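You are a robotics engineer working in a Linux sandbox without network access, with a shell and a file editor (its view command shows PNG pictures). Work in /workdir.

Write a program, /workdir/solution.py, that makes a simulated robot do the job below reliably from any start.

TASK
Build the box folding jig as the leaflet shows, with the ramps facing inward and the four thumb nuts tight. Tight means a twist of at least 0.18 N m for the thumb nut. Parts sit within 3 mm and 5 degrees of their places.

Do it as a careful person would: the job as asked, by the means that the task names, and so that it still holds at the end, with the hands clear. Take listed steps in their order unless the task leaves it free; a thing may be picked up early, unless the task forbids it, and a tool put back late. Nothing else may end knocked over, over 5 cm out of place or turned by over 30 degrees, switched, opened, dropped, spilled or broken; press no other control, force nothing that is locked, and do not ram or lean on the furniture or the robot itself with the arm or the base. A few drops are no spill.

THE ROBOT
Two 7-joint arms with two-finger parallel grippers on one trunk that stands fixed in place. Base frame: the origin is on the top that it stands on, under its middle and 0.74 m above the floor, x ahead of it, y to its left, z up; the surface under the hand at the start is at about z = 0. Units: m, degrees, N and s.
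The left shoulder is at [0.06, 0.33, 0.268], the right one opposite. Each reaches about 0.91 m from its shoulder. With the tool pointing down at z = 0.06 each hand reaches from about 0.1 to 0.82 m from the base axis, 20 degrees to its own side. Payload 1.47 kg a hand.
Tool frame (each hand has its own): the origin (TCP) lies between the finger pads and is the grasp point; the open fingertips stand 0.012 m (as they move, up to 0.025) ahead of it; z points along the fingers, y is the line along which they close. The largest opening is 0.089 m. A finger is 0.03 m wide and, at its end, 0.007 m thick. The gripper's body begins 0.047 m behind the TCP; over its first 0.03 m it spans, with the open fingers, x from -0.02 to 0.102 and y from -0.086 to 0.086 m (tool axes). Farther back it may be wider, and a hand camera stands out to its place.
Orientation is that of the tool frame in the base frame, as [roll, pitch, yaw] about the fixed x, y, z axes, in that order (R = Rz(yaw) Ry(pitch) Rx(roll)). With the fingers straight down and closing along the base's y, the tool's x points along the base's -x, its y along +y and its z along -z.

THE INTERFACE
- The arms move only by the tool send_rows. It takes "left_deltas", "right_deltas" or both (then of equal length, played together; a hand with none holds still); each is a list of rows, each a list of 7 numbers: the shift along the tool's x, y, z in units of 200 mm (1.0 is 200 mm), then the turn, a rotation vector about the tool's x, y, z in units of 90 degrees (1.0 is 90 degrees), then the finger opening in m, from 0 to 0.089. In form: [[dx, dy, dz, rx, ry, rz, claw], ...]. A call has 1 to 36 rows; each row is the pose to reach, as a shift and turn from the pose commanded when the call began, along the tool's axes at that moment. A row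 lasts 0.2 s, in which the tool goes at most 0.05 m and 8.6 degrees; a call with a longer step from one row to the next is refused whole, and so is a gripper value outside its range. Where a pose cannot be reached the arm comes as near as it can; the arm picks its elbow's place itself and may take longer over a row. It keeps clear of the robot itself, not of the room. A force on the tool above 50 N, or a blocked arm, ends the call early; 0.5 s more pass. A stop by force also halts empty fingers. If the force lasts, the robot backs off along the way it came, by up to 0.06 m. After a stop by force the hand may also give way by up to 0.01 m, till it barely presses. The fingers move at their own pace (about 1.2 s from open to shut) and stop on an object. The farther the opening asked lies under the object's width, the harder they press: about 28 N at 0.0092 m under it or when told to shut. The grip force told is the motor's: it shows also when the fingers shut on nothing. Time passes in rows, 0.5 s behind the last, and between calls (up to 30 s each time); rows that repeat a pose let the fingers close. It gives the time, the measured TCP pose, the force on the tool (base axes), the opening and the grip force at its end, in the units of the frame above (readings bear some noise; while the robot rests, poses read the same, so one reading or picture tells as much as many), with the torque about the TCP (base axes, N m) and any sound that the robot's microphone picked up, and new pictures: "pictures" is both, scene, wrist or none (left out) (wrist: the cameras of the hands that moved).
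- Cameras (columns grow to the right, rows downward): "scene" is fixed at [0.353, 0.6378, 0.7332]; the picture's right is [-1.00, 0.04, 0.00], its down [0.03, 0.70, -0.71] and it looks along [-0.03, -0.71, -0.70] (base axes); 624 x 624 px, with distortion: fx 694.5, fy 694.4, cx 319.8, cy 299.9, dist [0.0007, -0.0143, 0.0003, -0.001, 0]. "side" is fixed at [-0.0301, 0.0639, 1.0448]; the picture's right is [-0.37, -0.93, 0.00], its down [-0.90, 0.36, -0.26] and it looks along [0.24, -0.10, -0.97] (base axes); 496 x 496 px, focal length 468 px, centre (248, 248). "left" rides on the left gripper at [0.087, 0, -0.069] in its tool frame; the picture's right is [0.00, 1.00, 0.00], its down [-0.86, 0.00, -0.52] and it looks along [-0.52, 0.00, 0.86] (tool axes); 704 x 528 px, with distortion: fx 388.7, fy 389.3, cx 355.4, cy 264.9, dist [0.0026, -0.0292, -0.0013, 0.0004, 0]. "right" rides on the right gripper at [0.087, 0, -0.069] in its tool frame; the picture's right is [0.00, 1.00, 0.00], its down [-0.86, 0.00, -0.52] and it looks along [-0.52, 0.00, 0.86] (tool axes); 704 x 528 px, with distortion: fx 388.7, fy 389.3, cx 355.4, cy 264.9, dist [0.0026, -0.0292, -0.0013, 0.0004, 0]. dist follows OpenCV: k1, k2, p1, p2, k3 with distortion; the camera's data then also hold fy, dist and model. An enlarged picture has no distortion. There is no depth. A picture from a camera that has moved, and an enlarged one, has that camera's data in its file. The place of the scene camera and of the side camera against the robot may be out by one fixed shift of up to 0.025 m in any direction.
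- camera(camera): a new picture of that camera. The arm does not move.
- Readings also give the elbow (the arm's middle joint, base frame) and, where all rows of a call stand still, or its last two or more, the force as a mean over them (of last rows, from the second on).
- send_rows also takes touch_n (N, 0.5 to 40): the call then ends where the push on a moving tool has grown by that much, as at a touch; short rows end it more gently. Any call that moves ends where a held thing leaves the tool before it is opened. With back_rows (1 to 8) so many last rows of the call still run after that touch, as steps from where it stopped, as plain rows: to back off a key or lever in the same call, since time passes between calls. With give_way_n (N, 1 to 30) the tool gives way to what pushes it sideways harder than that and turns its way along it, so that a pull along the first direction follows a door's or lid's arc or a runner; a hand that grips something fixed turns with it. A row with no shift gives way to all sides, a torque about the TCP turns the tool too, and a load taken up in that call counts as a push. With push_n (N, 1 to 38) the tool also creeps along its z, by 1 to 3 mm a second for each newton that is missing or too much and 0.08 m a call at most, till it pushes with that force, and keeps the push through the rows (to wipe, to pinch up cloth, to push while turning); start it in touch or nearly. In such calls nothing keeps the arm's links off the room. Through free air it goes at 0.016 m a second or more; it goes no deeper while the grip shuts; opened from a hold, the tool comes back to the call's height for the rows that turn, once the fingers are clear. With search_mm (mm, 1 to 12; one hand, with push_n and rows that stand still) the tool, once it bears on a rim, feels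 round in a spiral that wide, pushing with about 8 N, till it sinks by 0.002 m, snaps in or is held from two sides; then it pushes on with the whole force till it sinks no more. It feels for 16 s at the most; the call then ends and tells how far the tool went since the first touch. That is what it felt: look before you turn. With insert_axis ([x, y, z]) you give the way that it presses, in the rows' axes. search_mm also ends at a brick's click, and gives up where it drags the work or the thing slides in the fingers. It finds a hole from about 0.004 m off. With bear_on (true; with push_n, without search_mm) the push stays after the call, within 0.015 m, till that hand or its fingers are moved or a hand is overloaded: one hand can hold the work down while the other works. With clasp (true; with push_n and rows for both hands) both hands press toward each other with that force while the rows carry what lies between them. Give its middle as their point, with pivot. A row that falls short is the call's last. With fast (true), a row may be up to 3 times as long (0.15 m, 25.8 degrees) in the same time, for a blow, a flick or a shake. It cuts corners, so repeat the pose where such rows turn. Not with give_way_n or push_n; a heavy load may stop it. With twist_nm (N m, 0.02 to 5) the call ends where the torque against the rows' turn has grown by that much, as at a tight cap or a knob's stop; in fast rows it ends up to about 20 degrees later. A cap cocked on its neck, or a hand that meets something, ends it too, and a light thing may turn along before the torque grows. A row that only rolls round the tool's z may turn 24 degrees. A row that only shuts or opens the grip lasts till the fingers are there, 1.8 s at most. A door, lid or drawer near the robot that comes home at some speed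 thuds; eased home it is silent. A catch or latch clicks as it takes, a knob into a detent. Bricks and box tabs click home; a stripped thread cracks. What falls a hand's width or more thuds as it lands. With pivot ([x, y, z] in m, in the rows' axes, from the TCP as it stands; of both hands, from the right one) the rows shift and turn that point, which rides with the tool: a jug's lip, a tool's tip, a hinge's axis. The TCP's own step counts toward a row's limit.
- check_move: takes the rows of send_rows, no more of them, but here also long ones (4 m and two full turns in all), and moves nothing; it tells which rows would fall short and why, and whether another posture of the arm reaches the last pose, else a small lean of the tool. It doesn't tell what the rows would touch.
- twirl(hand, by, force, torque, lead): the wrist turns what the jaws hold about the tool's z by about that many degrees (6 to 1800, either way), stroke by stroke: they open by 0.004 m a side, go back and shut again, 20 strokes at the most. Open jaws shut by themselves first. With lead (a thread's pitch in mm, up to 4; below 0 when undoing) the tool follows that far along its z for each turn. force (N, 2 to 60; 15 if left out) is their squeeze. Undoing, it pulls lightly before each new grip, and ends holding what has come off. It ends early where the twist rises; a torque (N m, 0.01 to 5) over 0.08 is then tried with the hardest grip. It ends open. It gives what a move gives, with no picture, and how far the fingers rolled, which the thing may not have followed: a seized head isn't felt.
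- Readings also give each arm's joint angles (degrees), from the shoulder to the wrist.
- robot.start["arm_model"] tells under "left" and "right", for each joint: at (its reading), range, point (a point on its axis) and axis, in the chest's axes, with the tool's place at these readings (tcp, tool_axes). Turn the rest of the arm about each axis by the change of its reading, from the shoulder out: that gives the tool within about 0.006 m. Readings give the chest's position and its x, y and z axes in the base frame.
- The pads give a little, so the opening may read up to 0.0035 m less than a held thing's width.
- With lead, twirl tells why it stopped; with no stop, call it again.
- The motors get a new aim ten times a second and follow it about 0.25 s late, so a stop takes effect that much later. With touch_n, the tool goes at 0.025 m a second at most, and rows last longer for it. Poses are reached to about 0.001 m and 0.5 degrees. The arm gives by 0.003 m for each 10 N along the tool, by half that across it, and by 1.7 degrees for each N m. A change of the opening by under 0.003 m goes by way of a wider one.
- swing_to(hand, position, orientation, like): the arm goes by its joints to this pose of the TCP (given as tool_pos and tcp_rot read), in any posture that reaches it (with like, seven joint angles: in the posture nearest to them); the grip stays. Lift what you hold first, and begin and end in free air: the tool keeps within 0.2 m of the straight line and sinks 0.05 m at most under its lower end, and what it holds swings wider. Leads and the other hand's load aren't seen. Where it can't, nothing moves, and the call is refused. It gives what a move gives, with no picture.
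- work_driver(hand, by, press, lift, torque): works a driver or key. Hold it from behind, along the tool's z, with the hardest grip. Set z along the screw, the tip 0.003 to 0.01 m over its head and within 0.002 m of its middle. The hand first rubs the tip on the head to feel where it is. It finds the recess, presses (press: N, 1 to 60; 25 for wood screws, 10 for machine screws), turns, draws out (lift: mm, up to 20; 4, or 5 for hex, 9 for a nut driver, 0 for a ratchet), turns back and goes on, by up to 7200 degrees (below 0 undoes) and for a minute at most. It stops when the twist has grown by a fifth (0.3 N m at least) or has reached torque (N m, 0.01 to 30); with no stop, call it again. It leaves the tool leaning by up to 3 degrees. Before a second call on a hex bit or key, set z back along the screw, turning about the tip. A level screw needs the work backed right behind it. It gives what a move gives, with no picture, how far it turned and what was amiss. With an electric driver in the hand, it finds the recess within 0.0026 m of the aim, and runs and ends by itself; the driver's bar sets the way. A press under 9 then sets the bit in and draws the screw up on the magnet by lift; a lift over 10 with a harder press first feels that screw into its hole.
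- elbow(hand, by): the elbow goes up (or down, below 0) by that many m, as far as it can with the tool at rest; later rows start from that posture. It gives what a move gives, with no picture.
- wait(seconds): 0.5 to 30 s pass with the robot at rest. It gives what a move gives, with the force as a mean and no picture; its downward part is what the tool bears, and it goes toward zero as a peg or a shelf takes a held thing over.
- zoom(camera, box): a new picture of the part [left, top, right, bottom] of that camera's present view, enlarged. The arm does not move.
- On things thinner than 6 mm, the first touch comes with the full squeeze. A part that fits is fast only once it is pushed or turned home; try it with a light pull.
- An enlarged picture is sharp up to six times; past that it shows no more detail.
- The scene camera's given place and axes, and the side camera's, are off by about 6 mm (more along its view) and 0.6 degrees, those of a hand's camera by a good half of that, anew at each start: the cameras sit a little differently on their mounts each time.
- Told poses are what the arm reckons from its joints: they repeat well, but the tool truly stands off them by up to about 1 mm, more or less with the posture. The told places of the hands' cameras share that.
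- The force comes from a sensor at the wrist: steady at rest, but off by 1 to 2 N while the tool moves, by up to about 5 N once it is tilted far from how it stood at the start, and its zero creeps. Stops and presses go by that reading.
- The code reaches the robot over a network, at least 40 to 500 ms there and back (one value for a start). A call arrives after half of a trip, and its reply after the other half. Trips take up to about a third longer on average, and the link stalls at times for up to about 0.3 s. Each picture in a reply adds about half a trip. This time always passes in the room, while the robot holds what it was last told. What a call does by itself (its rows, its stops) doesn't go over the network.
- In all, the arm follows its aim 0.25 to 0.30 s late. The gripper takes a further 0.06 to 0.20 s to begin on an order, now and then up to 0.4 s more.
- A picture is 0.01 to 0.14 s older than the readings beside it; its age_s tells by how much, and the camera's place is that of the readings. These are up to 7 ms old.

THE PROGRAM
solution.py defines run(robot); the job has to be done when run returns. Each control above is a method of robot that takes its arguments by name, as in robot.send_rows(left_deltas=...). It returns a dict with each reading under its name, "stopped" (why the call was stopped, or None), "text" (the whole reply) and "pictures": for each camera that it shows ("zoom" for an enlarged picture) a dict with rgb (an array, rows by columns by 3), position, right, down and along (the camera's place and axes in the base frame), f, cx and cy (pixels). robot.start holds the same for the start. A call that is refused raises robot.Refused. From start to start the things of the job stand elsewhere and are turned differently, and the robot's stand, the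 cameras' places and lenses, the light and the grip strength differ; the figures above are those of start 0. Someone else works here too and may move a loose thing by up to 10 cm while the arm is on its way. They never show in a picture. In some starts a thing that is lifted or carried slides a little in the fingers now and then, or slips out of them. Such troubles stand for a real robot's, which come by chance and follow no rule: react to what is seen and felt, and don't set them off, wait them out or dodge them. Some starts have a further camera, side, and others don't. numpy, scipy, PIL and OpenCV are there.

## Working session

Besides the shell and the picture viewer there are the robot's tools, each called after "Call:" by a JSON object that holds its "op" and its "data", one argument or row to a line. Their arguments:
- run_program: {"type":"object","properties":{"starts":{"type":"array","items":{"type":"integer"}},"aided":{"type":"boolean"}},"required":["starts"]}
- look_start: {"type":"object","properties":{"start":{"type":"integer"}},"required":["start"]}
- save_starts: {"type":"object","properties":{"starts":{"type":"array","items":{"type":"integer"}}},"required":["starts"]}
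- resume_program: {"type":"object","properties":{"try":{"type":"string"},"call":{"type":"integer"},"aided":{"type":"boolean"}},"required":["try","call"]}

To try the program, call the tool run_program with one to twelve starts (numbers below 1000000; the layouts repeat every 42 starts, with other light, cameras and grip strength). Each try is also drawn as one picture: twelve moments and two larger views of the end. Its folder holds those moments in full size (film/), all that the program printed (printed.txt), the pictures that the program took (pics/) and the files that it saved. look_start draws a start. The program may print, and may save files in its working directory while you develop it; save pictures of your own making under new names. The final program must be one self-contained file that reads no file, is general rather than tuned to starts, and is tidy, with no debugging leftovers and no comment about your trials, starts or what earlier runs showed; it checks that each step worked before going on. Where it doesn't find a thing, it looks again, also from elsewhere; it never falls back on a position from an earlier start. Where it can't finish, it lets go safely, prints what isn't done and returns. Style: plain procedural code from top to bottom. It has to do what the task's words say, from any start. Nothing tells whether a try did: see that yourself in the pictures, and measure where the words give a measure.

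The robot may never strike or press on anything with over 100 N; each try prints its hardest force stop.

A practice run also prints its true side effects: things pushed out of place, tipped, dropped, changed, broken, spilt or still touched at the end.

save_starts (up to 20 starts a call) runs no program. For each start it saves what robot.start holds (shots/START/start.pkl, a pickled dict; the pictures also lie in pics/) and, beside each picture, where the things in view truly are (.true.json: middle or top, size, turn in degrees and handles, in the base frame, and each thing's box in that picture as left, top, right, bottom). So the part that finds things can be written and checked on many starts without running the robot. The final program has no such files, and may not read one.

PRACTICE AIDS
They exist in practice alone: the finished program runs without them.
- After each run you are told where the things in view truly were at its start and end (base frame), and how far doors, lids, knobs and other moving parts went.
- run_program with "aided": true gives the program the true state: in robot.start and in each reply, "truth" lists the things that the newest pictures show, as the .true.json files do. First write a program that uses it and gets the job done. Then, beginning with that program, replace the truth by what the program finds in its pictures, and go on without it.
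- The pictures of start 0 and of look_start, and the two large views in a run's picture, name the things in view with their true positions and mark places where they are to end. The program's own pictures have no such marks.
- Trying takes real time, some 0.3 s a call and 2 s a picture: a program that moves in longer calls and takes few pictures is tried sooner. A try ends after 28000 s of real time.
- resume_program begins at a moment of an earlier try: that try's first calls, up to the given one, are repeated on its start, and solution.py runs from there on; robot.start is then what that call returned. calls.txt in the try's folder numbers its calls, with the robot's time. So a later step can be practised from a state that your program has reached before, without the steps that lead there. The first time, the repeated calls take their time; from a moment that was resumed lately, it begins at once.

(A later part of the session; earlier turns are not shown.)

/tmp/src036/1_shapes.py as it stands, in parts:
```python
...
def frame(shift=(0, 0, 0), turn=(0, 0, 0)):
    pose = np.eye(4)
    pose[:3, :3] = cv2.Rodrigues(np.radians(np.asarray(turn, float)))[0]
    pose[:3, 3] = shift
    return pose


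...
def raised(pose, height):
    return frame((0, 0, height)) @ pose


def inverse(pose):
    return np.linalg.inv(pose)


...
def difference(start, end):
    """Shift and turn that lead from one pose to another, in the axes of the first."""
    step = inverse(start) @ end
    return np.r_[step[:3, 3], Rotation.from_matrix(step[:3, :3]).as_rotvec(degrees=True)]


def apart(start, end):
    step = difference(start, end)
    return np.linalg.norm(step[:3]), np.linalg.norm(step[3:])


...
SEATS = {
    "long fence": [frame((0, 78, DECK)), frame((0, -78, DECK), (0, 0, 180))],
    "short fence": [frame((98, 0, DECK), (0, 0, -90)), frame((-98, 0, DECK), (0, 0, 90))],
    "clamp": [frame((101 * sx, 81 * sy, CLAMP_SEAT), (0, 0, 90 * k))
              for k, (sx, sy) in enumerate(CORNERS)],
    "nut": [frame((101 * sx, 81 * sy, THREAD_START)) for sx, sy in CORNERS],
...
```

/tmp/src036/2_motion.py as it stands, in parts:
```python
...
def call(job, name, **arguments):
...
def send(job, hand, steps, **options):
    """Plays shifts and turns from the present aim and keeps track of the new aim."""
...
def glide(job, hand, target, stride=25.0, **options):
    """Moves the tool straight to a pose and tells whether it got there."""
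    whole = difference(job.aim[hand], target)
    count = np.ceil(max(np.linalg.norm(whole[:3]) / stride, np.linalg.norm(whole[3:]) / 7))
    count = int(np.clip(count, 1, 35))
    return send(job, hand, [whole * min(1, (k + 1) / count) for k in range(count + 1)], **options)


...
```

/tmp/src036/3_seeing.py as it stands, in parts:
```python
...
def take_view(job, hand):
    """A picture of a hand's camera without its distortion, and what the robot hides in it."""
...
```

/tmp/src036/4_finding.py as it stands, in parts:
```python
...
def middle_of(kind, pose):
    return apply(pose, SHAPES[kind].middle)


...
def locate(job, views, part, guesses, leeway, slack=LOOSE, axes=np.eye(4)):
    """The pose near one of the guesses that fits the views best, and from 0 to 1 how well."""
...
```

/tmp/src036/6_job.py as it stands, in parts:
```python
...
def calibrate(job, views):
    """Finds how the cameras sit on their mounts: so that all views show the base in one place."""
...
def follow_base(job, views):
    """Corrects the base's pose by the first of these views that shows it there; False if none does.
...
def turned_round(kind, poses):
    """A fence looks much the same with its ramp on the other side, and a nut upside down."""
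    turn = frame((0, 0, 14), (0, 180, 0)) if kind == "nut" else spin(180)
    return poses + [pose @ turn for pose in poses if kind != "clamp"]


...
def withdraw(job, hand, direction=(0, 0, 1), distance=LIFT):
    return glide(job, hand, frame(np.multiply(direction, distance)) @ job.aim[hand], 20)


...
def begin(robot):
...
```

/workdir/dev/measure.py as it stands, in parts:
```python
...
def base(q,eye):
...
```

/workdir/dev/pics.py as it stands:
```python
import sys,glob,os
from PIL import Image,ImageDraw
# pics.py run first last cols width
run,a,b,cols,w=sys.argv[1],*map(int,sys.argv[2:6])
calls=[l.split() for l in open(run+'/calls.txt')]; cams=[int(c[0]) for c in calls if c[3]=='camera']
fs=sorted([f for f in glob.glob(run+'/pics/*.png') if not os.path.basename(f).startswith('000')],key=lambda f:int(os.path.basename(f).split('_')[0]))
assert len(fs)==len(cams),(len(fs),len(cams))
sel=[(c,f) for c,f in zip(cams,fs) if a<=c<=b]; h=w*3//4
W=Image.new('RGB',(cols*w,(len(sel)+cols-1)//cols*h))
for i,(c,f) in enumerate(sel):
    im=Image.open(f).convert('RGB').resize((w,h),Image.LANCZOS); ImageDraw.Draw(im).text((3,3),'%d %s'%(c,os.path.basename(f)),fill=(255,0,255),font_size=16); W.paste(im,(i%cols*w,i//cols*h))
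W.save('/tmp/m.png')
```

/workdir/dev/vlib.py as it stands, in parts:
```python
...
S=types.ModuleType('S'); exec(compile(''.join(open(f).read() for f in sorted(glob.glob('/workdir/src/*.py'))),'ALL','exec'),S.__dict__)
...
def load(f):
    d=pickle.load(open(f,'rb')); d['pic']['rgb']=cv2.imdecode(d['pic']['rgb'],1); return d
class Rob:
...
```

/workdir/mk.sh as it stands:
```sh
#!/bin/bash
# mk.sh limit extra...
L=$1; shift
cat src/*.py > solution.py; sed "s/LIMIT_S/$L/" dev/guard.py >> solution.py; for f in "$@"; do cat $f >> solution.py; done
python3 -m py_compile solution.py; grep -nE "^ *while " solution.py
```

View /tmp/m.png

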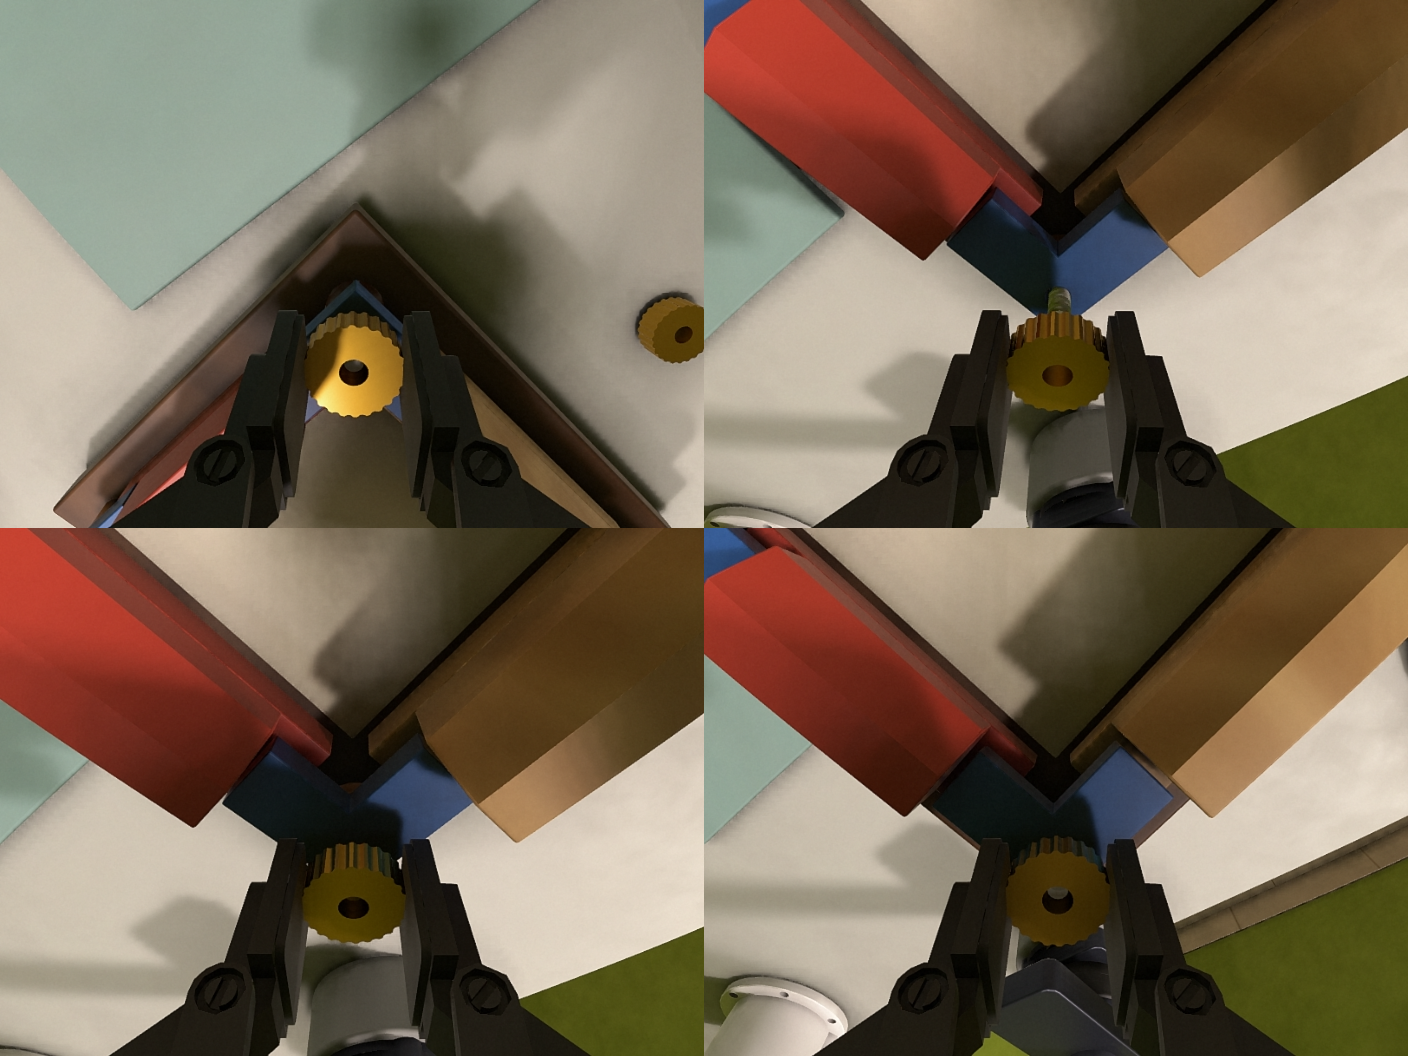

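```bash
cd /workdir && cat > /tmp/x1.py <<'EOF'
def run(robot):
    job=begin(robot); h='right'; job.claw[h]=0
    print(robot.start['text'][:1500])
    send(job,h,np.zeros((2,6)),push_n=8,search_mm=3,insert_axis=(-job.aim[h][2,:3]).tolist())
    print(job.reading['text'][-600:])
    call(job,'wait',seconds=0.5)
    for k in range(5):
        withdraw(job,h,distance=3)
        send(job,h,np.zeros((3,6)))
    print(open('log.txt').read())
EOF
./mk.sh 600 /tmp/x1.py
```

```text
(no output)
```

Call:
{"op": "resume_program", "data": {
  "try": "036_start214",
  "call": 311
}}

```text
start 214: the program ran to its end; ended at 913 s after 12 calls; force stops 0; side effects: jig nut1 is still touched; picture: runs/037_start214/film.png
truly, at the start (base frame, m): jig base middle [0.255, -0.17, 0.036], turned 98.0 degrees; long fence middle [0.495, 0.182, 0.033], turned -112.0 degrees; short fence middle [0.346, 0.088, 0.03], turned 86.0 degrees; long fence middle [0.216, 0.187, 0.026], turned -160.0 degrees; short fence middle [0.192, 0.038, 0.027], turned -28.0 degrees; corner clamp middle [0.422, -0.387, 0.014], turned 150.0 degrees; corner clamp middle [0.434, -0.566, 0.006], turned 89.0 degrees; corner clamp middle [0.134, -0.447, 0.006], turned 27.0 degrees; corner clamp middle [0.252, -0.416, 0.014], turned -128.0 degrees; thumb nut middle [0.348, -0.521, 0.012], turned -72.0 degrees; thumb nut middle [0.257, -0.579, 0.007], turned -86.0 degrees; thumb nut middle [0.269, -0.504, 0.015], turned 13.0 degrees; thumb nut middle [0.432, -0.164, 0.007], turned -46.0 degrees; jig leaflet middle [0.617, -0.181, 0.133], turned -91.0 degrees; clamp board middle [0.368, -0.425, 0.004], turned -90.0 degrees; fence board middle [0.368, 0.085, 0.004], turned -90.0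 degrees
truly, at the end (base frame, m): jig base middle [0.254, -0.171, 0.042], turned 99.0 degrees; long fence middle [0.178, -0.183, 0.062], turned 99.0 degrees; short fence middle [0.27, -0.268, 0.053], turned -171.0 degrees; long fence middle [0.332, -0.159, 0.058], turned -81.0 degrees; short fence middle [0.24, -0.074, 0.059], turned 9.0 degrees; corner clamp middle [0.307, -0.076, 0.057], turned 9.0 degrees; corner clamp middle [0.334, -0.246, 0.052], turned -81.0 degrees; corner clamp middle [0.203, -0.267, 0.055], turned -170.0 degrees; corner clamp middle [0.176, -0.096, 0.06], turned 99.0 degrees; thumb nut middle [0.319, -0.059, 0.07], turned 52.0 degrees; thumb nut middle [0.16, -0.085, 0.081], turned -81.0 degrees; thumb nut middle [0.351, -0.259, 0.064], turned 50.0 degrees; thumb nut middle [0.432, -0.164, 0.007], turned -46.0 degrees; fence board middle [0.368, 0.085, 0.004], turned -90.0 degrees; clamp board middle [0.368, -0.425, 0.004], turned -90.0 degrees
ght_gripper_force: 27.9
right_joint angles: [62.7, -28.4, 6.9, 167.0, 3.7, 41.3, 102.6]
right_elbow: [0.0109, -0.41, 0.551]
right joints allow a turn about the tool's z of: [120.0, -330.0]
chest position: [0.0, -0.0003, 0.2679]
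chest axes: [[1.0, 0.0, 0.0], [0.0, 1.0, 0.0], [0.0, 0.0, 1.0]]
stopped in row 6 (right hand): the force on the tool changed by as much as was asked; the commanded pose now lies on the row's line, as far along as the tool got
1, 0.3, 0.4]
right_mean force: [-0.43, 0.33, 6.53]
right_ft_torque: [-0.13, 0.02, 0.01]
right_width: 0.0289
right_gripper_force: 27.6
right_joint angles: [62.4, -27.5, 6.9, 168.1, 5.3, 39.1, 100.8]
right_elbow: [0.0129, -0.4061, 0.552]
right joints allow a turn about the tool's z of: [120.0, -330.0]
the right tool went since the first touch: [-0.0014, -0.0018, -0.0005]
chest position: [0.0, -0.0003, 0.2679]
chest axes: [[1.0, 0.0, 0.0], [0.0, 1.0, 0.0], [0.0, 0.0, 1.0]]
stopped in row 2 (right hand): it sank and bears again, or is held from two sides; the commanded pose is now the measured one
#1 send_ r t=900.6 [158.2, -83.4, 89.6] [-179.8, 0.2, -36.4] F [-2.1, 0.3, 0.4] Tz 0.01 w 28.9  !['the right tool went since the first touch: [-0.0014, -0.0018, -0.0005]', 'stopped in row 2 (right hand): it sank and bears again, or is held from two sides; the commanded pose is now the measured one'] [15]
#2 wait r t=901.7 [158.2, -83.3, 89.6] [-179.9, 0.2, -36.4] F [-2.5, 0.3, 0.3] Tz 0.03 w 28.9   [17]
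#3 send_ r t=902.8 [157.8, -83.8, 89.6] [-179.8, 0.2, -36.4] F [-0.6, 3.1, -7.5] Tz 0.01 w 28.9   [19]
#4 send_ r t=904.0 [157.8, -83.8, 89.6] [-179.8, 0.2, -36.4] F [-0.7, 2.6, -7.7] Tz 0.01 w 28.9   [21]
#5 send_ r t=905.0 [158.2, -84.9, 91.7] [180.0, 0.5, -36.6] F [0.0, 0.1, -11.3] Tz -0.02 w 28.9   [23]
#6 send_ r t=906.2 [158.5, -84.4, 91.9] [-179.9, 0.4, -36.5] F [2.1, -1.4, -11.8] Tz -0.02 w 28.9   [26]
#7 send_ r t=907.2 [158.9, -84.6, 94.1] [180.0, 0.3, -36.5] F [3.2, -2.7, -12.2] Tz 0.01 w 28.9   [27]
#8 send_ r t=908.5 [158.9, -84.6, 94.1] [180.0, 0.3, -36.5] F [2.8, -2.8, -12.2] Tz 0.0 w 28.9   [29]
#9 send_ r t=909.5 [159.4, -85.3, 97.3] [180.0, 0.3, -36.5] F [3.6, -3.3, -12.7] Tz 0.02 w 28.9   [31]
#10 send_ r t=910.7 [159.3, -85.2, 97.3] [180.0, 0.3, -36.5] F [3.5, -3.0, -12.7] Tz 0.0 w 28.9   [33]
#11 send_ r t=911.7 [159.6, -85.0, 100.0] [180.0, 0.3, -36.5] F [4.0, -3.3, -12.6] Tz -0.01 w 28.9   [35]
#12 send_ r t=912.9 [159.5, -85.0, 100.0] [180.0, 0.3, -36.5] F [3.6, -3.3, -12.5] Tz -0.01 w 28.9   [37]
```

```bash
cd /workdir && tail -12 runs/036_start175/calls.txt | tr '\n' ';' && python3 dev/pics.py runs/036_start175 346 400 2 704
```

```text
347 1221.2 s swing_to;348 1223.7 s swing_to;349 1225.3 s swing_to;350 1227.5 s swing_to;351 1230.1 s send_rows;352 1230.2 s camera;353 1233.5 s swing_to;354 1233.5 s camera;355 1236.2 s swing_to;356 1236.2 s camera;357 1239.5 s swing_to;358 1241.3 s swing_to;
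```

View /tmp/m.png

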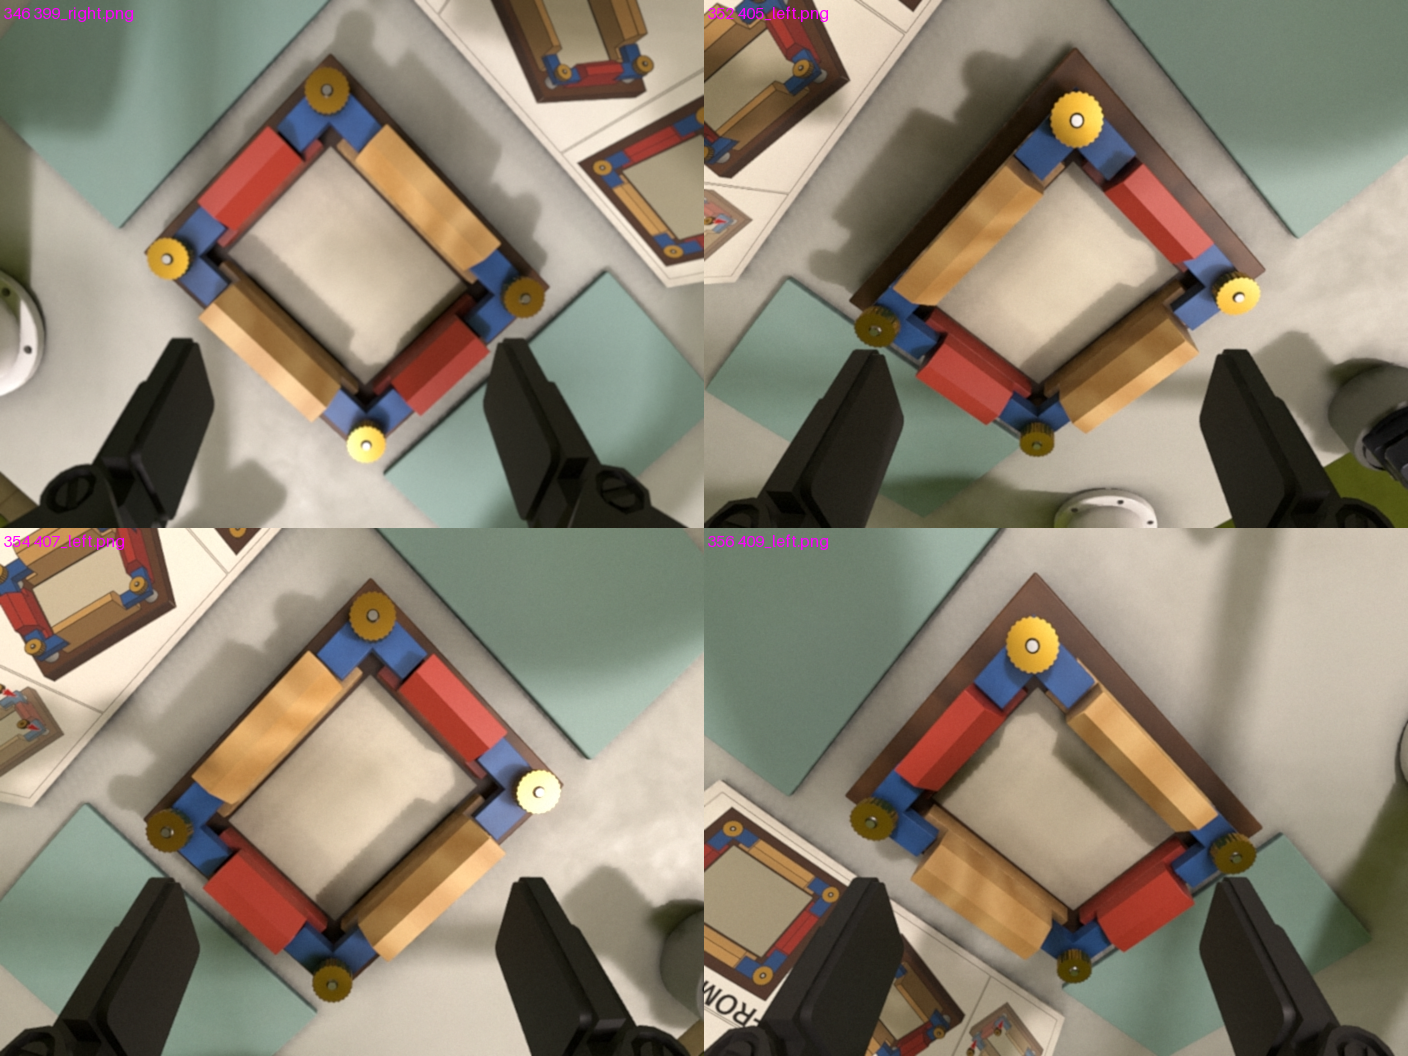

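```bash
cd /workdir && cat runs/036_start175/pics/409_left.json | tr -d ' \n' | cut -c1-600; echo; cat > dev/replay.py <<'EOF'
import sys,os; sys.path.insert(0,'/workdir/dev')
from vlib import *
from scipy.spatial.transform import Rotation as R
from PIL import Image
M=S.frame((87,0,-69)); M[:3,:3]=R.from_matrix(np.c_[(0,1,0),(-.857,0,-.515),(-.515,0,.857)]).as_matrix()
def files(run): return sorted([f for f in glob.glob(run+'/pics/*.png') if not os.path.basename(f).startswith('000')],key=lambda f:int(os.path.basename(f).split('_')[0]))
def newjob():
    r=Rob(); r.start=pickle.load(open('/workdir/shots/0/start.pkl','rb')); job=S.begin(r); job.reading=dict(r.start); job.corner=[700,640,0]
    for h in S.HANDS: job.reading[h+'_joint angles']=S.PARK_POSTURE*1.0
    return job
def mkview(job,f,opening=89):
    j=json.load(open(f[:-3]+'json')); j['rgb']=np.array(Image.open(f).convert('RGB')); h=f.split('_')[-1][:-4]
    C=S.frame(np.array(j['position'])*1000); C[:3,:3]=np.c_[j['right'],j['down'],j['along']]; T=C@S.inverse(M)
    job.reading[h+'_tool_pos']=T[:3,3]/1000; job.reading[h+'_tcp_rot']=R.from_matrix(T[:3,:3]).as_euler('xyz',degrees=True); job.reading[h+'_width']=opening/1000
    job.robot.pic=j; job.calls=0; return S.take_view(job,h)
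def built(run,x,y,yaw):
    job=newjob(); fs=files(run); vs=[mkview(job,f) for f in fs[:14]]
    job.base=S.frame((x,y,0),(0,0,yaw)); S.calibrate(job,vs)
    for k in S.PARTS:
        for i,P in enumerate(S.SEATS[k]):
            job.parts.append(types.SimpleNamespace(kind=k,hand=None,seat=i,tight=k=='nut',misses=0,skew=0,skews=0,views=[],quality=1,pose=S.raised(P,-8*(k=='nut'))))
    return job,fs
EOF
cat > /tmp/t3.py <<'EOF'
import sys; sys.path.insert(0,'dev')
from replay import *
job,fs=built('runs/036_start175',348,130,90)
print(job.base[:3,3],[S.difference(np.eye(4),m) for m in job.mounts.values()])
for pair in (fs[-4:-2],fs[-2:]):
  vs=[mkview(job,f) for f in pair]; print(S.follow_base(job,vs))
  for p in job.parts[:4]:
    seat=job.base@p.pose
    g=S.turned_round(p.kind,[S.raised(seat,h) for h in (0,-8,-4,4,8,12)])
    out=[]
    of=S.fit
    def fit(*a,**k):
        r=of(*a,**k); out.append((S.difference(seat,r[0]),r[1])); return r
    S.fit=fit; pose,q=S.locate(job,vs,p,g,2,(1,1,2,1.5,1.5,2)); S.fit=of
    print(p.kind,p.seat,'%.2f'%q,S.difference(seat,pose),[(round(o[0][5]),round(o[1],2)) for o in out])
EOF
python3 /tmp/t3.py
```

```text
{"position":[0.2467,0.0267,0.3078],"right":[-0.7079,0.7063,-0.0016],"down":[0.6398,0.6421,0.4224],"along":[0.2994,0.298,-0.9065],"f":388.7,"cx":355.4,"cy":264.9,"fy":389.3,"dist":[0.0026,-0.0292,-0.0013,0.0004,0],"model":"radial","age_s":0.025}

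[348.41 129.45   0.  ] [array([ 2.05, -1.58,  1.9 ,  0.33,  0.16,  0.04]), array([ 1.87, -1.02, -9.3 ,  0.17,  0.18, -0.07])]
True
long fence 0 0.76 [ 0.5   0.31  0.05  0.41 -0.02  0.05] [(0, np.float64(0.72)), (0, np.float64(0.63)), (180, np.float64(0.3))]
long fence 1 0.68 [-0.31  0.33 -0.13  0.01  0.22  0.33] [(0, np.float64(0.63)), (0, np.float64(0.6)), (-180, np.float64(0.26))]
short fence 0 0.68 [ 0.52  0.22 -0.06  0.05  0.23 -0.05] [(0, np.float64(0.61)), (0, np.float64(0.61)), (180, np.float64(0.3))]
short fence 1 0.73 [-0.99 -0.    0.04  0.53  0.21  0.23] [(0, np.float64(0.73)), (0, np.float64(0.73)), (-180, np.float64(0.33))]
True
long fence 0 0.77 [ 0.28  0.23  0.19  0.4  -0.1   0.09] [(0, np.float64(0.75)), (0, np.float64(0.75)), (-180, np.float64(0.41))]
long fence 1 0.71 [-0.13  0.25  0.01 -0.09  0.16  0.39] [(0, np.float64(0.61)), (0, np.float64(0.61)), (-180, np.float64(0.34))]
short fence 0 0.67 [ 0.68 -2.56 -0.25 -4.52 -0.25 -0.53] [(0, np.float64(0.57)), (-1, np.float64(0.61)), (-180, np.float64(0.33))]
short fence 1 0.74 [-1.   -0.04  0.05  0.31  0.43  0.34] [(0, np.float64(0.77)), (0, np.float64(0.77)), (-180, np.float64(0.39))]
```

```bash
cd /workdir && cat > /tmp/t4.py <<'EOF'
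import sys; sys.path.insert(0,'dev')
from replay import *
B={193:(348,-270,90),197:(348,130,90),182:(315,-64,171),184:(348,130,90),178:(253,136,178),185:(298,-220,90),202:(283,-275,13),173:(348,30,90),175:(348,130,90),188:(348,30,90),207:(348,-170,90)}
for n in list(B)[int(sys.argv[1])::2]:
  job,fs=built('runs/036_start%d'%n,*B[n]); res={1.5:[],0.5:[]}
  for pair in (fs[-4:-2],fs[-2:]):
    vs=[mkview(job,f) for f in pair]; S.follow_base(job,vs)
    for p in job.parts[:8]:
      seat=job.base@p.pose
      g=S.turned_round(p.kind,[S.raised(seat,h) for h in (0,-8,-4,4,8,12)])
      for s in res:
        pose,q=S.locate(job,vs,p,g,2,(1,1,2,s,s,2)); res[s].append((*S.apart(seat,pose),np.linalg.norm(S.middle_of(p.kind,seat)-S.middle_of(p.kind,pose)),-q))
  print(n,{s:np.max(v,0) for s,v in res.items()},flush=True)
EOF
(OMP_NUM_THREADS=1 python3 /tmp/t4.py 0 & OMP_NUM_THREADS=1 python3 /tmp/t4.py 1; wait)
```

```text
197 {1.5: array([ 1.3 ,  1.44,  1.21, -0.51]), 0.5: array([ 1.27,  0.82,  1.23, -0.51])}
193 {1.5: array([ 1.38,  1.42,  1.15, -0.53]), 0.5: array([ 1.19,  0.55,  1.14, -0.52])}
184 {1.5: array([ 1.1 ,  1.14,  1.  , -0.6 ]), 0.5: array([ 1.05,  0.57,  1.  , -0.6 ])}
182 {1.5: array([ 1.23,  0.85,  1.16, -0.5 ]), 0.5: array([ 1.19,  0.52,  1.17, -0.5 ])}
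185 {1.5: array([ 1.1 ,  1.3 ,  0.89, -0.55]), 0.5: array([ 1.  ,  0.87,  0.92, -0.55])}
178 {1.5: array([ 1.14,  1.37,  0.89, -0.51]), 0.5: array([ 0.98,  0.91,  0.87, -0.51])}
173 {1.5: array([ 1.37,  1.03,  1.21, -0.52]), 0.5: array([ 1.22,  0.65,  1.2 , -0.51])}
202 {1.5: array([ 1.16,  1.03,  0.95, -0.54]), 0.5: array([ 0.99,  0.55,  0.93, -0.54])}
175 {1.5: array([ 2.66,  4.56,  1.06, -0.5 ]), 0.5: array([ 0.97,  0.58,  0.94, -0.49])}
188 {1.5: array([ 1.33,  1.06,  1.12, -0.53]), 0.5: array([ 1.24,  0.48,  1.12, -0.53])}
207 {1.5: array([ 1.96,  3.4 ,  1.19, -0.47]), 0.5: array([ 1.17,  0.77,  1.19, -0.47])}
```

```bash
cd /workdir && head -c 700 runs/037_start214/printed.txt | grep -E "right_(tool_pos|ft_force)"; grep -h "sink_onto" runs/0{27,28,32,35}_*/log.txt | wc -l; for f in runs/0{27,28,32,35}_*/log.txt; do grep -B1 -A1 "since the first touch" $f | sed -E 's/Tz.*!\[//; s/the right tool went since the first touch|the left tool went since the first touch/went/; s/stopped in row//; s/; the commanded.*//' | cut -c1-190 | sed "s|^|${f:5:12} |"; done | head -70
```

```text
right_tool_pos: [0.1599, -0.0815, 0.0977]
right_ft_force: [0.1, 0.1, -0.8]
553
027_start47/ #260 send_ r t=494.4 [273.5, -66.4, 96.3] [-180.0, -0.1, 135.4] F [0.0, 0.1, 0.3] " 7 (right hand): the force on the tool changed by as much as was asked
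027_start47/ #261 send_ r t=502.9 [271.3, -66.7, 69.3] [179.6, -0.1, 134.3] F [-0.6, 0.9, 0.6] 'went: [-0.0024, -0.0012, -0.0001]', ' 2 (right hand): it sank and bears again, or is held from two sides
027_start47/   < sink_onto ok [-2.  -0.3  0.7]
027_start60/ #327 send_ r t=958.5 [262.8, -110.5, 98.6] [179.9, -1.4, 45.2] F [0.4, 0.8, -0.4] " 5 (right hand): the force on the tool changed by as much as was asked
027_start60/ #328 send_ r t=964.9 [263.6, -111.1, 89.3] [179.9, -1.6, 44.0] F [1.1, 0.4, 0.3] 'went: [0.0001, -0.0004, -0.0007]', ' 2 (right hand): it sank and bears again, or is held from two sides
027_start60/   < sink_onto ok [ 1.2  0.2 -1. ]
027_start60/ --
027_start60/ #394 send_ r t=1259.4 [263.2, 49.8, 98.7] [179.5, -0.6, 60.0] F [-0.3, 1.2, 0.1] " 5 (right hand): the force on the tool changed by as much as was asked
027_start60/ #395 send_ r t=1265.6 [264.7, 51.2, 88.8] [179.7, -0.6, 60.1] F [0.2, 1.0, 0.4] 'went: [0.0016, 0.0014, -0.0099]', ' 2 (right hand): it sank and bears again, or is held from two sides
027_start60/   < sink_onto ok [ 2.5  1.3 -1.1]
027_start66/ #248 send_ l t=465.4 [429.8, 30.5, 98.3] [179.9, -0.1, -90.1] F [-0.6, -2.2, -1.5] " 6 (left hand): the force on the tool changed by as much as was asked
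027_start66/ #249 send_ l t=483.1 [427.3, 28.9, 88.7] [179.4, 0.7, -91.2] F [-3.8, 3.1, 8.5] 'went: [-0.0025, -0.0014, -0.0022]'] [716]
027_start66/   < sink_onto ok [-2.1 -3.3 -0.3]
027_start81/ #243 send_ l t=440.0 [268.1, -69.6, 98.2] [-179.8, -0.8, -150.0] F [0.8, 0.4, 0.1] " 6 (left hand): the force on the tool changed by as much as was asked
027_start81/ #244 send_ l t=442.9 [266.8, -68.6, 90.0] [-179.6, -0.7, -149.9] F [1.3, -0.7, 0.9] 'went: [-0.0014, 0.0012, -0.0082]', ' 2 (left hand): it sank and bears again, or is held from two sides
027_start81/   < sink_onto ok [-1.1  0.4 -0.1]
028_start101 #88 send_ r t=182.4 [299.4, -122.2, 78.4] [179.9, 0.1, -0.1] F [-0.5, 0.1, -1.1] " 6 (right hand): the force on the tool changed by as much as was asked
028_start101 #89 send_ r t=200.3 [294.8, -121.3, 65.0] [-179.9, 0.1, 0.5] F [-0.3, 5.2, 0.5] 'went: [-0.0046, 0.0005, -0.0011]'] [445]
028_start101   < sink_onto ok [-4.1  0.9 -1. ]
028_start101 --
028_start101 #315 send_ r t=922.3 [212.7, -120.3, 97.9] [180.0, -0.7, -59.0] F [-1.2, 1.0, -1.4] " 6 (right hand): the force on the tool changed by as much as was asked
028_start101 #316 send_ r t=928.8 [212.2, -119.5, 90.2] [-179.9, -0.8, -58.7] F [-0.4, 0.7, 0.1] 'went: [-0.0003, 0.0003, -0.0006]', ' 2 (right hand): it sank and bears again, or is held from two sides
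028_start101   < sink_onto ok [-0.4  0.5 -0.8]
028_start49/ #358 send_ r t=1216.2 [438.7, 213.5, 95.4] [-179.5, 47.8, -59.3] F [-0.7, 1.0, 0.6] " 7 (right hand): the force on the tool changed by as much as was asked
028_start49/ #359 send_ r t=1221.8 [436.8, 216.3, 87.2] [-178.9, 48.0, -59.4] F [-0.3, 1.4, 0.6] 'went: [-0.0021, 0.0028, -0.0081]', ' 2 (right hand): it sank and bears again, or is held from two sides
028_start49/   < sink_onto ok [-1.1  1.9 -0.8]
028_start54/ #115 send_ r t=242.3 [346.7, 128.4, 78.4] [179.5, 15.1, -179.5] F [0.4, -0.2, 0.0] " 7 (right hand): the force on the tool changed by as much as was asked
028_start54/ #116 send_ r t=252.5 [346.7, 126.4, 75.7] [178.8, 14.4, 179.9] F [0.1, -0.6, 0.8] 'went: [-0.0004, -0.0019, -0.0019]', ' 2 (right hand): it sank and bears again, or is held from two sides
028_start54/   < sink_onto STUCK [ 0.1 -1.7  5.7]
028_start62/ #434 send_ r t=1271.0 [429.6, 128.2, 99.2] [-179.9, -0.3, 120.3] F [-0.7, -0.4, -0.4] " 6 (right hand): the force on the tool changed by as much as was asked
028_start62/ #435 send_ r t=1275.8 [428.1, 129.8, 90.9] [-179.7, 0.0, 120.3] F [0.0, 0.5, -0.1] 'went: [-0.0017, 0.0014, -0.0084]', ' 2 (right hand): it sank and bears again, or is held from two sides
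028_start62/   < sink_onto ok [-0.6  1.5  1. ]
028_start63/ #121 send_ r t=272.6 [343.5, 128.4, 82.3] [179.5, 30.2, 179.9] F [-0.4, 0.1, -1.4] " 6 (right hand): the force on the tool changed by as much as was asked
028_start63/ #122 send_ r t=290.7 [341.1, 126.9, 70.6] [-179.5, 30.8, 178.8] F [1.7, -1.4, 7.3] 'went: [-0.0023, -0.0017, -0.0002]'] [531]
028_start63/   < sink_onto ok [-1.5 -1.2 -0.7]
028_start69/ #69 send_ l t=163.5 [272.9, -171.7, 81.4] [-179.5, -14.4, 90.0] F [0.2, -0.6, 0.4] " 6 (left hand): the force on the tool changed by as much as was asked
028_start69/ #70 send_ l t=169.0 [269.8, -170.2, 67.6] [-179.9, -14.0, 90.0] F [-0.8, 1.0, 1.1] 'went: [-0.0033, 0.0012, -0.0136]', ' 2 (left hand): it sank and bears again, or is held from two sides
028_start69/   < sink_onto ok [-2.9  1.1 -0. ]
028_start69/ --
028_start69/ #94 send_ r t=216.3 [350.2, -267.1, 77.8] [179.9, 0.2, -0.1] F [-0.6, -0.6, -0.3] " 6 (right hand): the force on the tool changed by as much as was asked
028_start69/ #95 send_ r t=219.0 [350.2, -267.3, 65.8] [-180.0, 0.1, 0.1] F [-0.8, 0.3, 2.0] 'went: [-0.0001, -0.0003, -0.0112]', ' 2 (right hand): it sank and bears again, or is held from two sides
028_start69/   < sink_onto ok [-0.1 -0.  -0.4]
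028_start69/ --
028_start69/ #156 send_ r t=330.8 [425.2, -73.3, 96.4] [-179.5, -1.2, 135.9] F [-0.3, 0.2, -0.3] " 6 (right hand): the force on the tool changed by as much as was asked
028_start69/ #157 send_ r t=349.8 [423.8, -75.6, 68.8] [-179.6, -0.6, 135.4] F [-2.2, 3.7, 9.1] 'went: [-0.0013, -0.002, -0.0008]'] [642]
028_start69/   < sink_onto ok [ 0.5 -2.4 -0.7]
028_start69/ --
028_start69/ #184 send_ r t=395.1 [272.6, -71.3, 97.2] [179.5, -0.2, 44.7] F [-0.2, 0.2, 0.5] " 7 (right hand): the force on the tool changed by as much as was asked
028_start69/ #185 send_ r t=402.8 [272.7, -74.4, 69.2] [179.7, -0.3, 44.6] F [-0.5, 0.0, 0.7] 'went: [-0.0009, -0.0043, -0.028]', ' 2 (right hand): it sank and bears again, or is held from two sides
028_start69/   < sink_onto ok [-0.7 -3.6  0.3]
028_start69/ --
028_start69/ #266 send_ r t=581.5 [431.5, -272.8, 98.7] [179.8, -0.3, -30.3] F [-0.8, 0.4, -0.1] " 5 (right hand): the force on the tool changed by as much as was asked
028_start69/ #267 send_ r t=584.6 [430.5, -272.8, 90.4] [179.9, -0.4, -30.3] F [-0.1, 0.3, 0.1] 'went: [-0.0012, 0.0001, -0.0082]', ' 2 (right hand): it sank and bears again, or is held from two sides
028_start69/   < sink_onto ok [-1.9  0.5  0.2]
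028_start69/ --
028_start69/ #332 send_ r t=1042.8 [429.2, -68.6, 98.8] [179.6, -1.0, 29.6] F [-0.3, 0.1, -0.7] " 6 (right hand): the force on the tool changed by as much as was asked
028_start69/ #333 send_ r t=1047.2 [428.3, -70.1, 89.5] [179.7, -1.3, 29.7] F [-0.1, 0.3, 0.5] 'went: [-0.0012, -0.0021, -0.0086]', ' 2 (right hand): it sank and bears again, or is held from two sides
028_start69/   < sink_onto ok [-0.5 -0.5 -0. ]
028_start69/ --
028_start69/ #366 send_ r t=1282.0 [267.7, -270.5, 99.2] [179.8, 0.2, -60.1] F [-1.0, -0.4, 0.2] " 6 (right hand): the force on the tool changed by as much as was asked
028_start69/ #367 send_ r t=1285.8 [266.7, -271.2, 89.0] [179.7, 0.2, -60.1] F [0.3, 0.2, 0.6] 'went: [-0.0013, -0.0007, -0.0103]', ' 2 (right hand): it sank and bears again, or is held from two sides
028_start69/   < sink_onto ok [-0.  -1.3 -2.9]
028_start83/ #190 send_ r t=338.9 [274.3, -66.9, 96.1] [-179.5, -1.3, 136.1] F [0.4, -0.2, -0.1] " 7 (right hand): the force on the tool changed by as much as was asked
028_start83/ #191 send_ r t=354.7 [271.8, -66.1, 68.3] [179.6, -0.6, 134.3] F [0.6, -0.2, 0.8] 'went: [-0.0025, 0.0003, -0.0005]', ' 2 (right hand): it sank and bears again, or is held from two sides
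028_start83/   < sink_onto ok [-2.3  1.   0.7]
028_start83/ --
028_start83/ #333 send_ l t=1101.3 [427.6, 130.3, 98.2] [-179.8, -0.5, -30.3] F [0.2, 0.6, -0.7] " 6 (left hand): the force on the tool changed by as much as was asked
028_start83/ #334 send_ l t=1115.0 [427.8, 130.5, 87.5] [-179.4, -0.9, -34.1] F [0.2, 0.5, 0.4] 'went: [-0.0001, 0.0, -0.0026]', ' 2 (left hand): it sank and bears again, or is held from two sides
028_start83/   < sink_onto ok [-0.1 -0.3 -2.8]
032_start128 #219 send_ r t=480.9 [428.4, -370.8, 97.9] [-179.7, -0.4, -30.0] F [-0.3, 0.3, 0.0] " 6 (right hand): the force on the tool changed by as much as was asked
```

```bash
cd /workdir && cat > /tmp/x1.py <<'EOF'
def run(robot):
    job=begin(robot); h='right'; job.claw[h]=0
    glide(job,h,raised(job.aim[h],-9.5),2,touch_n=9)
    withdraw(job,h,distance=4)
    withdraw(job,h,distance=3)
    withdraw(job,h,distance=3)
    print(open('log.txt').read())
EOF
./mk.sh 600 /tmp/x1.py
```

```text
(no output)
```

Call:
{"op": "resume_program", "data": {
  "try": "036_start214",
  "call": 311
}}

```text
start 214: the program ran to its end; ended at 897 s after 4 calls; force stops 0; side effects: jig nut1 is still touched; picture: runs/038_start214/film.png
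truly, at the start (base frame, m): jig base middle [0.255, -0.17, 0.036], turned 98.0 degrees; long fence middle [0.495, 0.182, 0.033], turned -112.0 degrees; short fence middle [0.346, 0.088, 0.03], turned 86.0 degrees; long fence middle [0.216, 0.187, 0.026], turned -160.0 degrees; short fence middle [0.192, 0.038, 0.027], turned -28.0 degrees; corner clamp middle [0.422, -0.387, 0.014], turned 150.0 degrees; corner clamp middle [0.434, -0.566, 0.006], turned 89.0 degrees; corner clamp middle [0.134, -0.447, 0.006], turned 27.0 degrees; corner clamp middle [0.252, -0.416, 0.014], turned -128.0 degrees; thumb nut middle [0.348, -0.521, 0.012], turned -72.0 degrees; thumb nut middle [0.257, -0.579, 0.007], turned -86.0 degrees; thumb nut middle [0.269, -0.504, 0.015], turned 13.0 degrees; thumb nut middle [0.432, -0.164, 0.007], turned -46.0 degrees; jig leaflet middle [0.617, -0.181, 0.133], turned -91.0 degrees; clamp board middle [0.368, -0.425, 0.004], turned -90.0 degrees; fence board middle [0.368, 0.085, 0.004], turned -90.0 degrees
truly, at the end (base frame, m): jig base middle [0.254, -0.17, 0.036], turned 99.0 degrees; long fence middle [0.177, -0.182, 0.054], turned 99.0 degrees; short fence middle [0.269, -0.267, 0.05], turned -171.0 degrees; long fence middle [0.332, -0.158, 0.054], turned -82.0 degrees; short fence middle [0.24, -0.073, 0.05], turned 8.0 degrees; corner clamp middle [0.307, -0.075, 0.05], turned 9.0 degrees; corner clamp middle [0.334, -0.245, 0.05], turned -82.0 degrees; corner clamp middle [0.202, -0.266, 0.05], turned -171.0 degrees; corner clamp middle [0.176, -0.095, 0.05], turned 99.0 degrees; thumb nut middle [0.319, -0.058, 0.063], turned 52.0 degrees; thumb nut middle [0.16, -0.081, 0.08], turned -79.0 degrees; thumb nut middle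 [0.35, -0.258, 0.063], turned 50.0 degrees; thumb nut middle [0.432, -0.164, 0.007], turned -46.0 degrees; fence board middle [0.368, 0.085, 0.004], turned -90.0 degrees; clamp board middle [0.368, -0.425, 0.004], turned -90.0 degrees
#1 send_ r t=893.9 [159.6, -81.7, 89.8] [-179.9, -0.8, -36.7] F [-0.2, 0.2, 0.4] Tz 0.02 w 29.2  !["stopped in row 6 (right hand): the force on the tool changed by as much as was asked; the commanded pose now lies on the row's line, as far along as the tool got"] [2]
#2 send_ r t=894.9 [158.9, -82.5, 93.2] [-179.9, -0.8, -36.7] F [-2.1, -1.0, -1.0] Tz 0.0 w 29.2   [4]
#3 send_ r t=896.0 [159.1, -82.7, 96.0] [-180.0, -0.8, -36.7] F [-3.1, -1.5, -2.1] Tz 0.01 w 29.2   [6]
#4 send_ r t=897.0 [159.2, -81.6, 99.8] [-179.7, -0.8, -36.7] F [-0.2, 0.2, -0.9] Tz 0.01 w 29.2   [7]
```

```bash
cd /workdir && sed -n 345,520p runs/036_start214/calls.txt | awk 'BEGIN{p=971}{d=$2-p; p=$2; if(d>9 && $4=="send_rows") printf "%s:%.0fs@%.0f ", $1,d,$2}'; python3 dev/pics.py runs/036_start214 346 470 8 210
```

```text
478:11s@1181 500:27s@1299 506:28s@1341 508:9s@1350 
```

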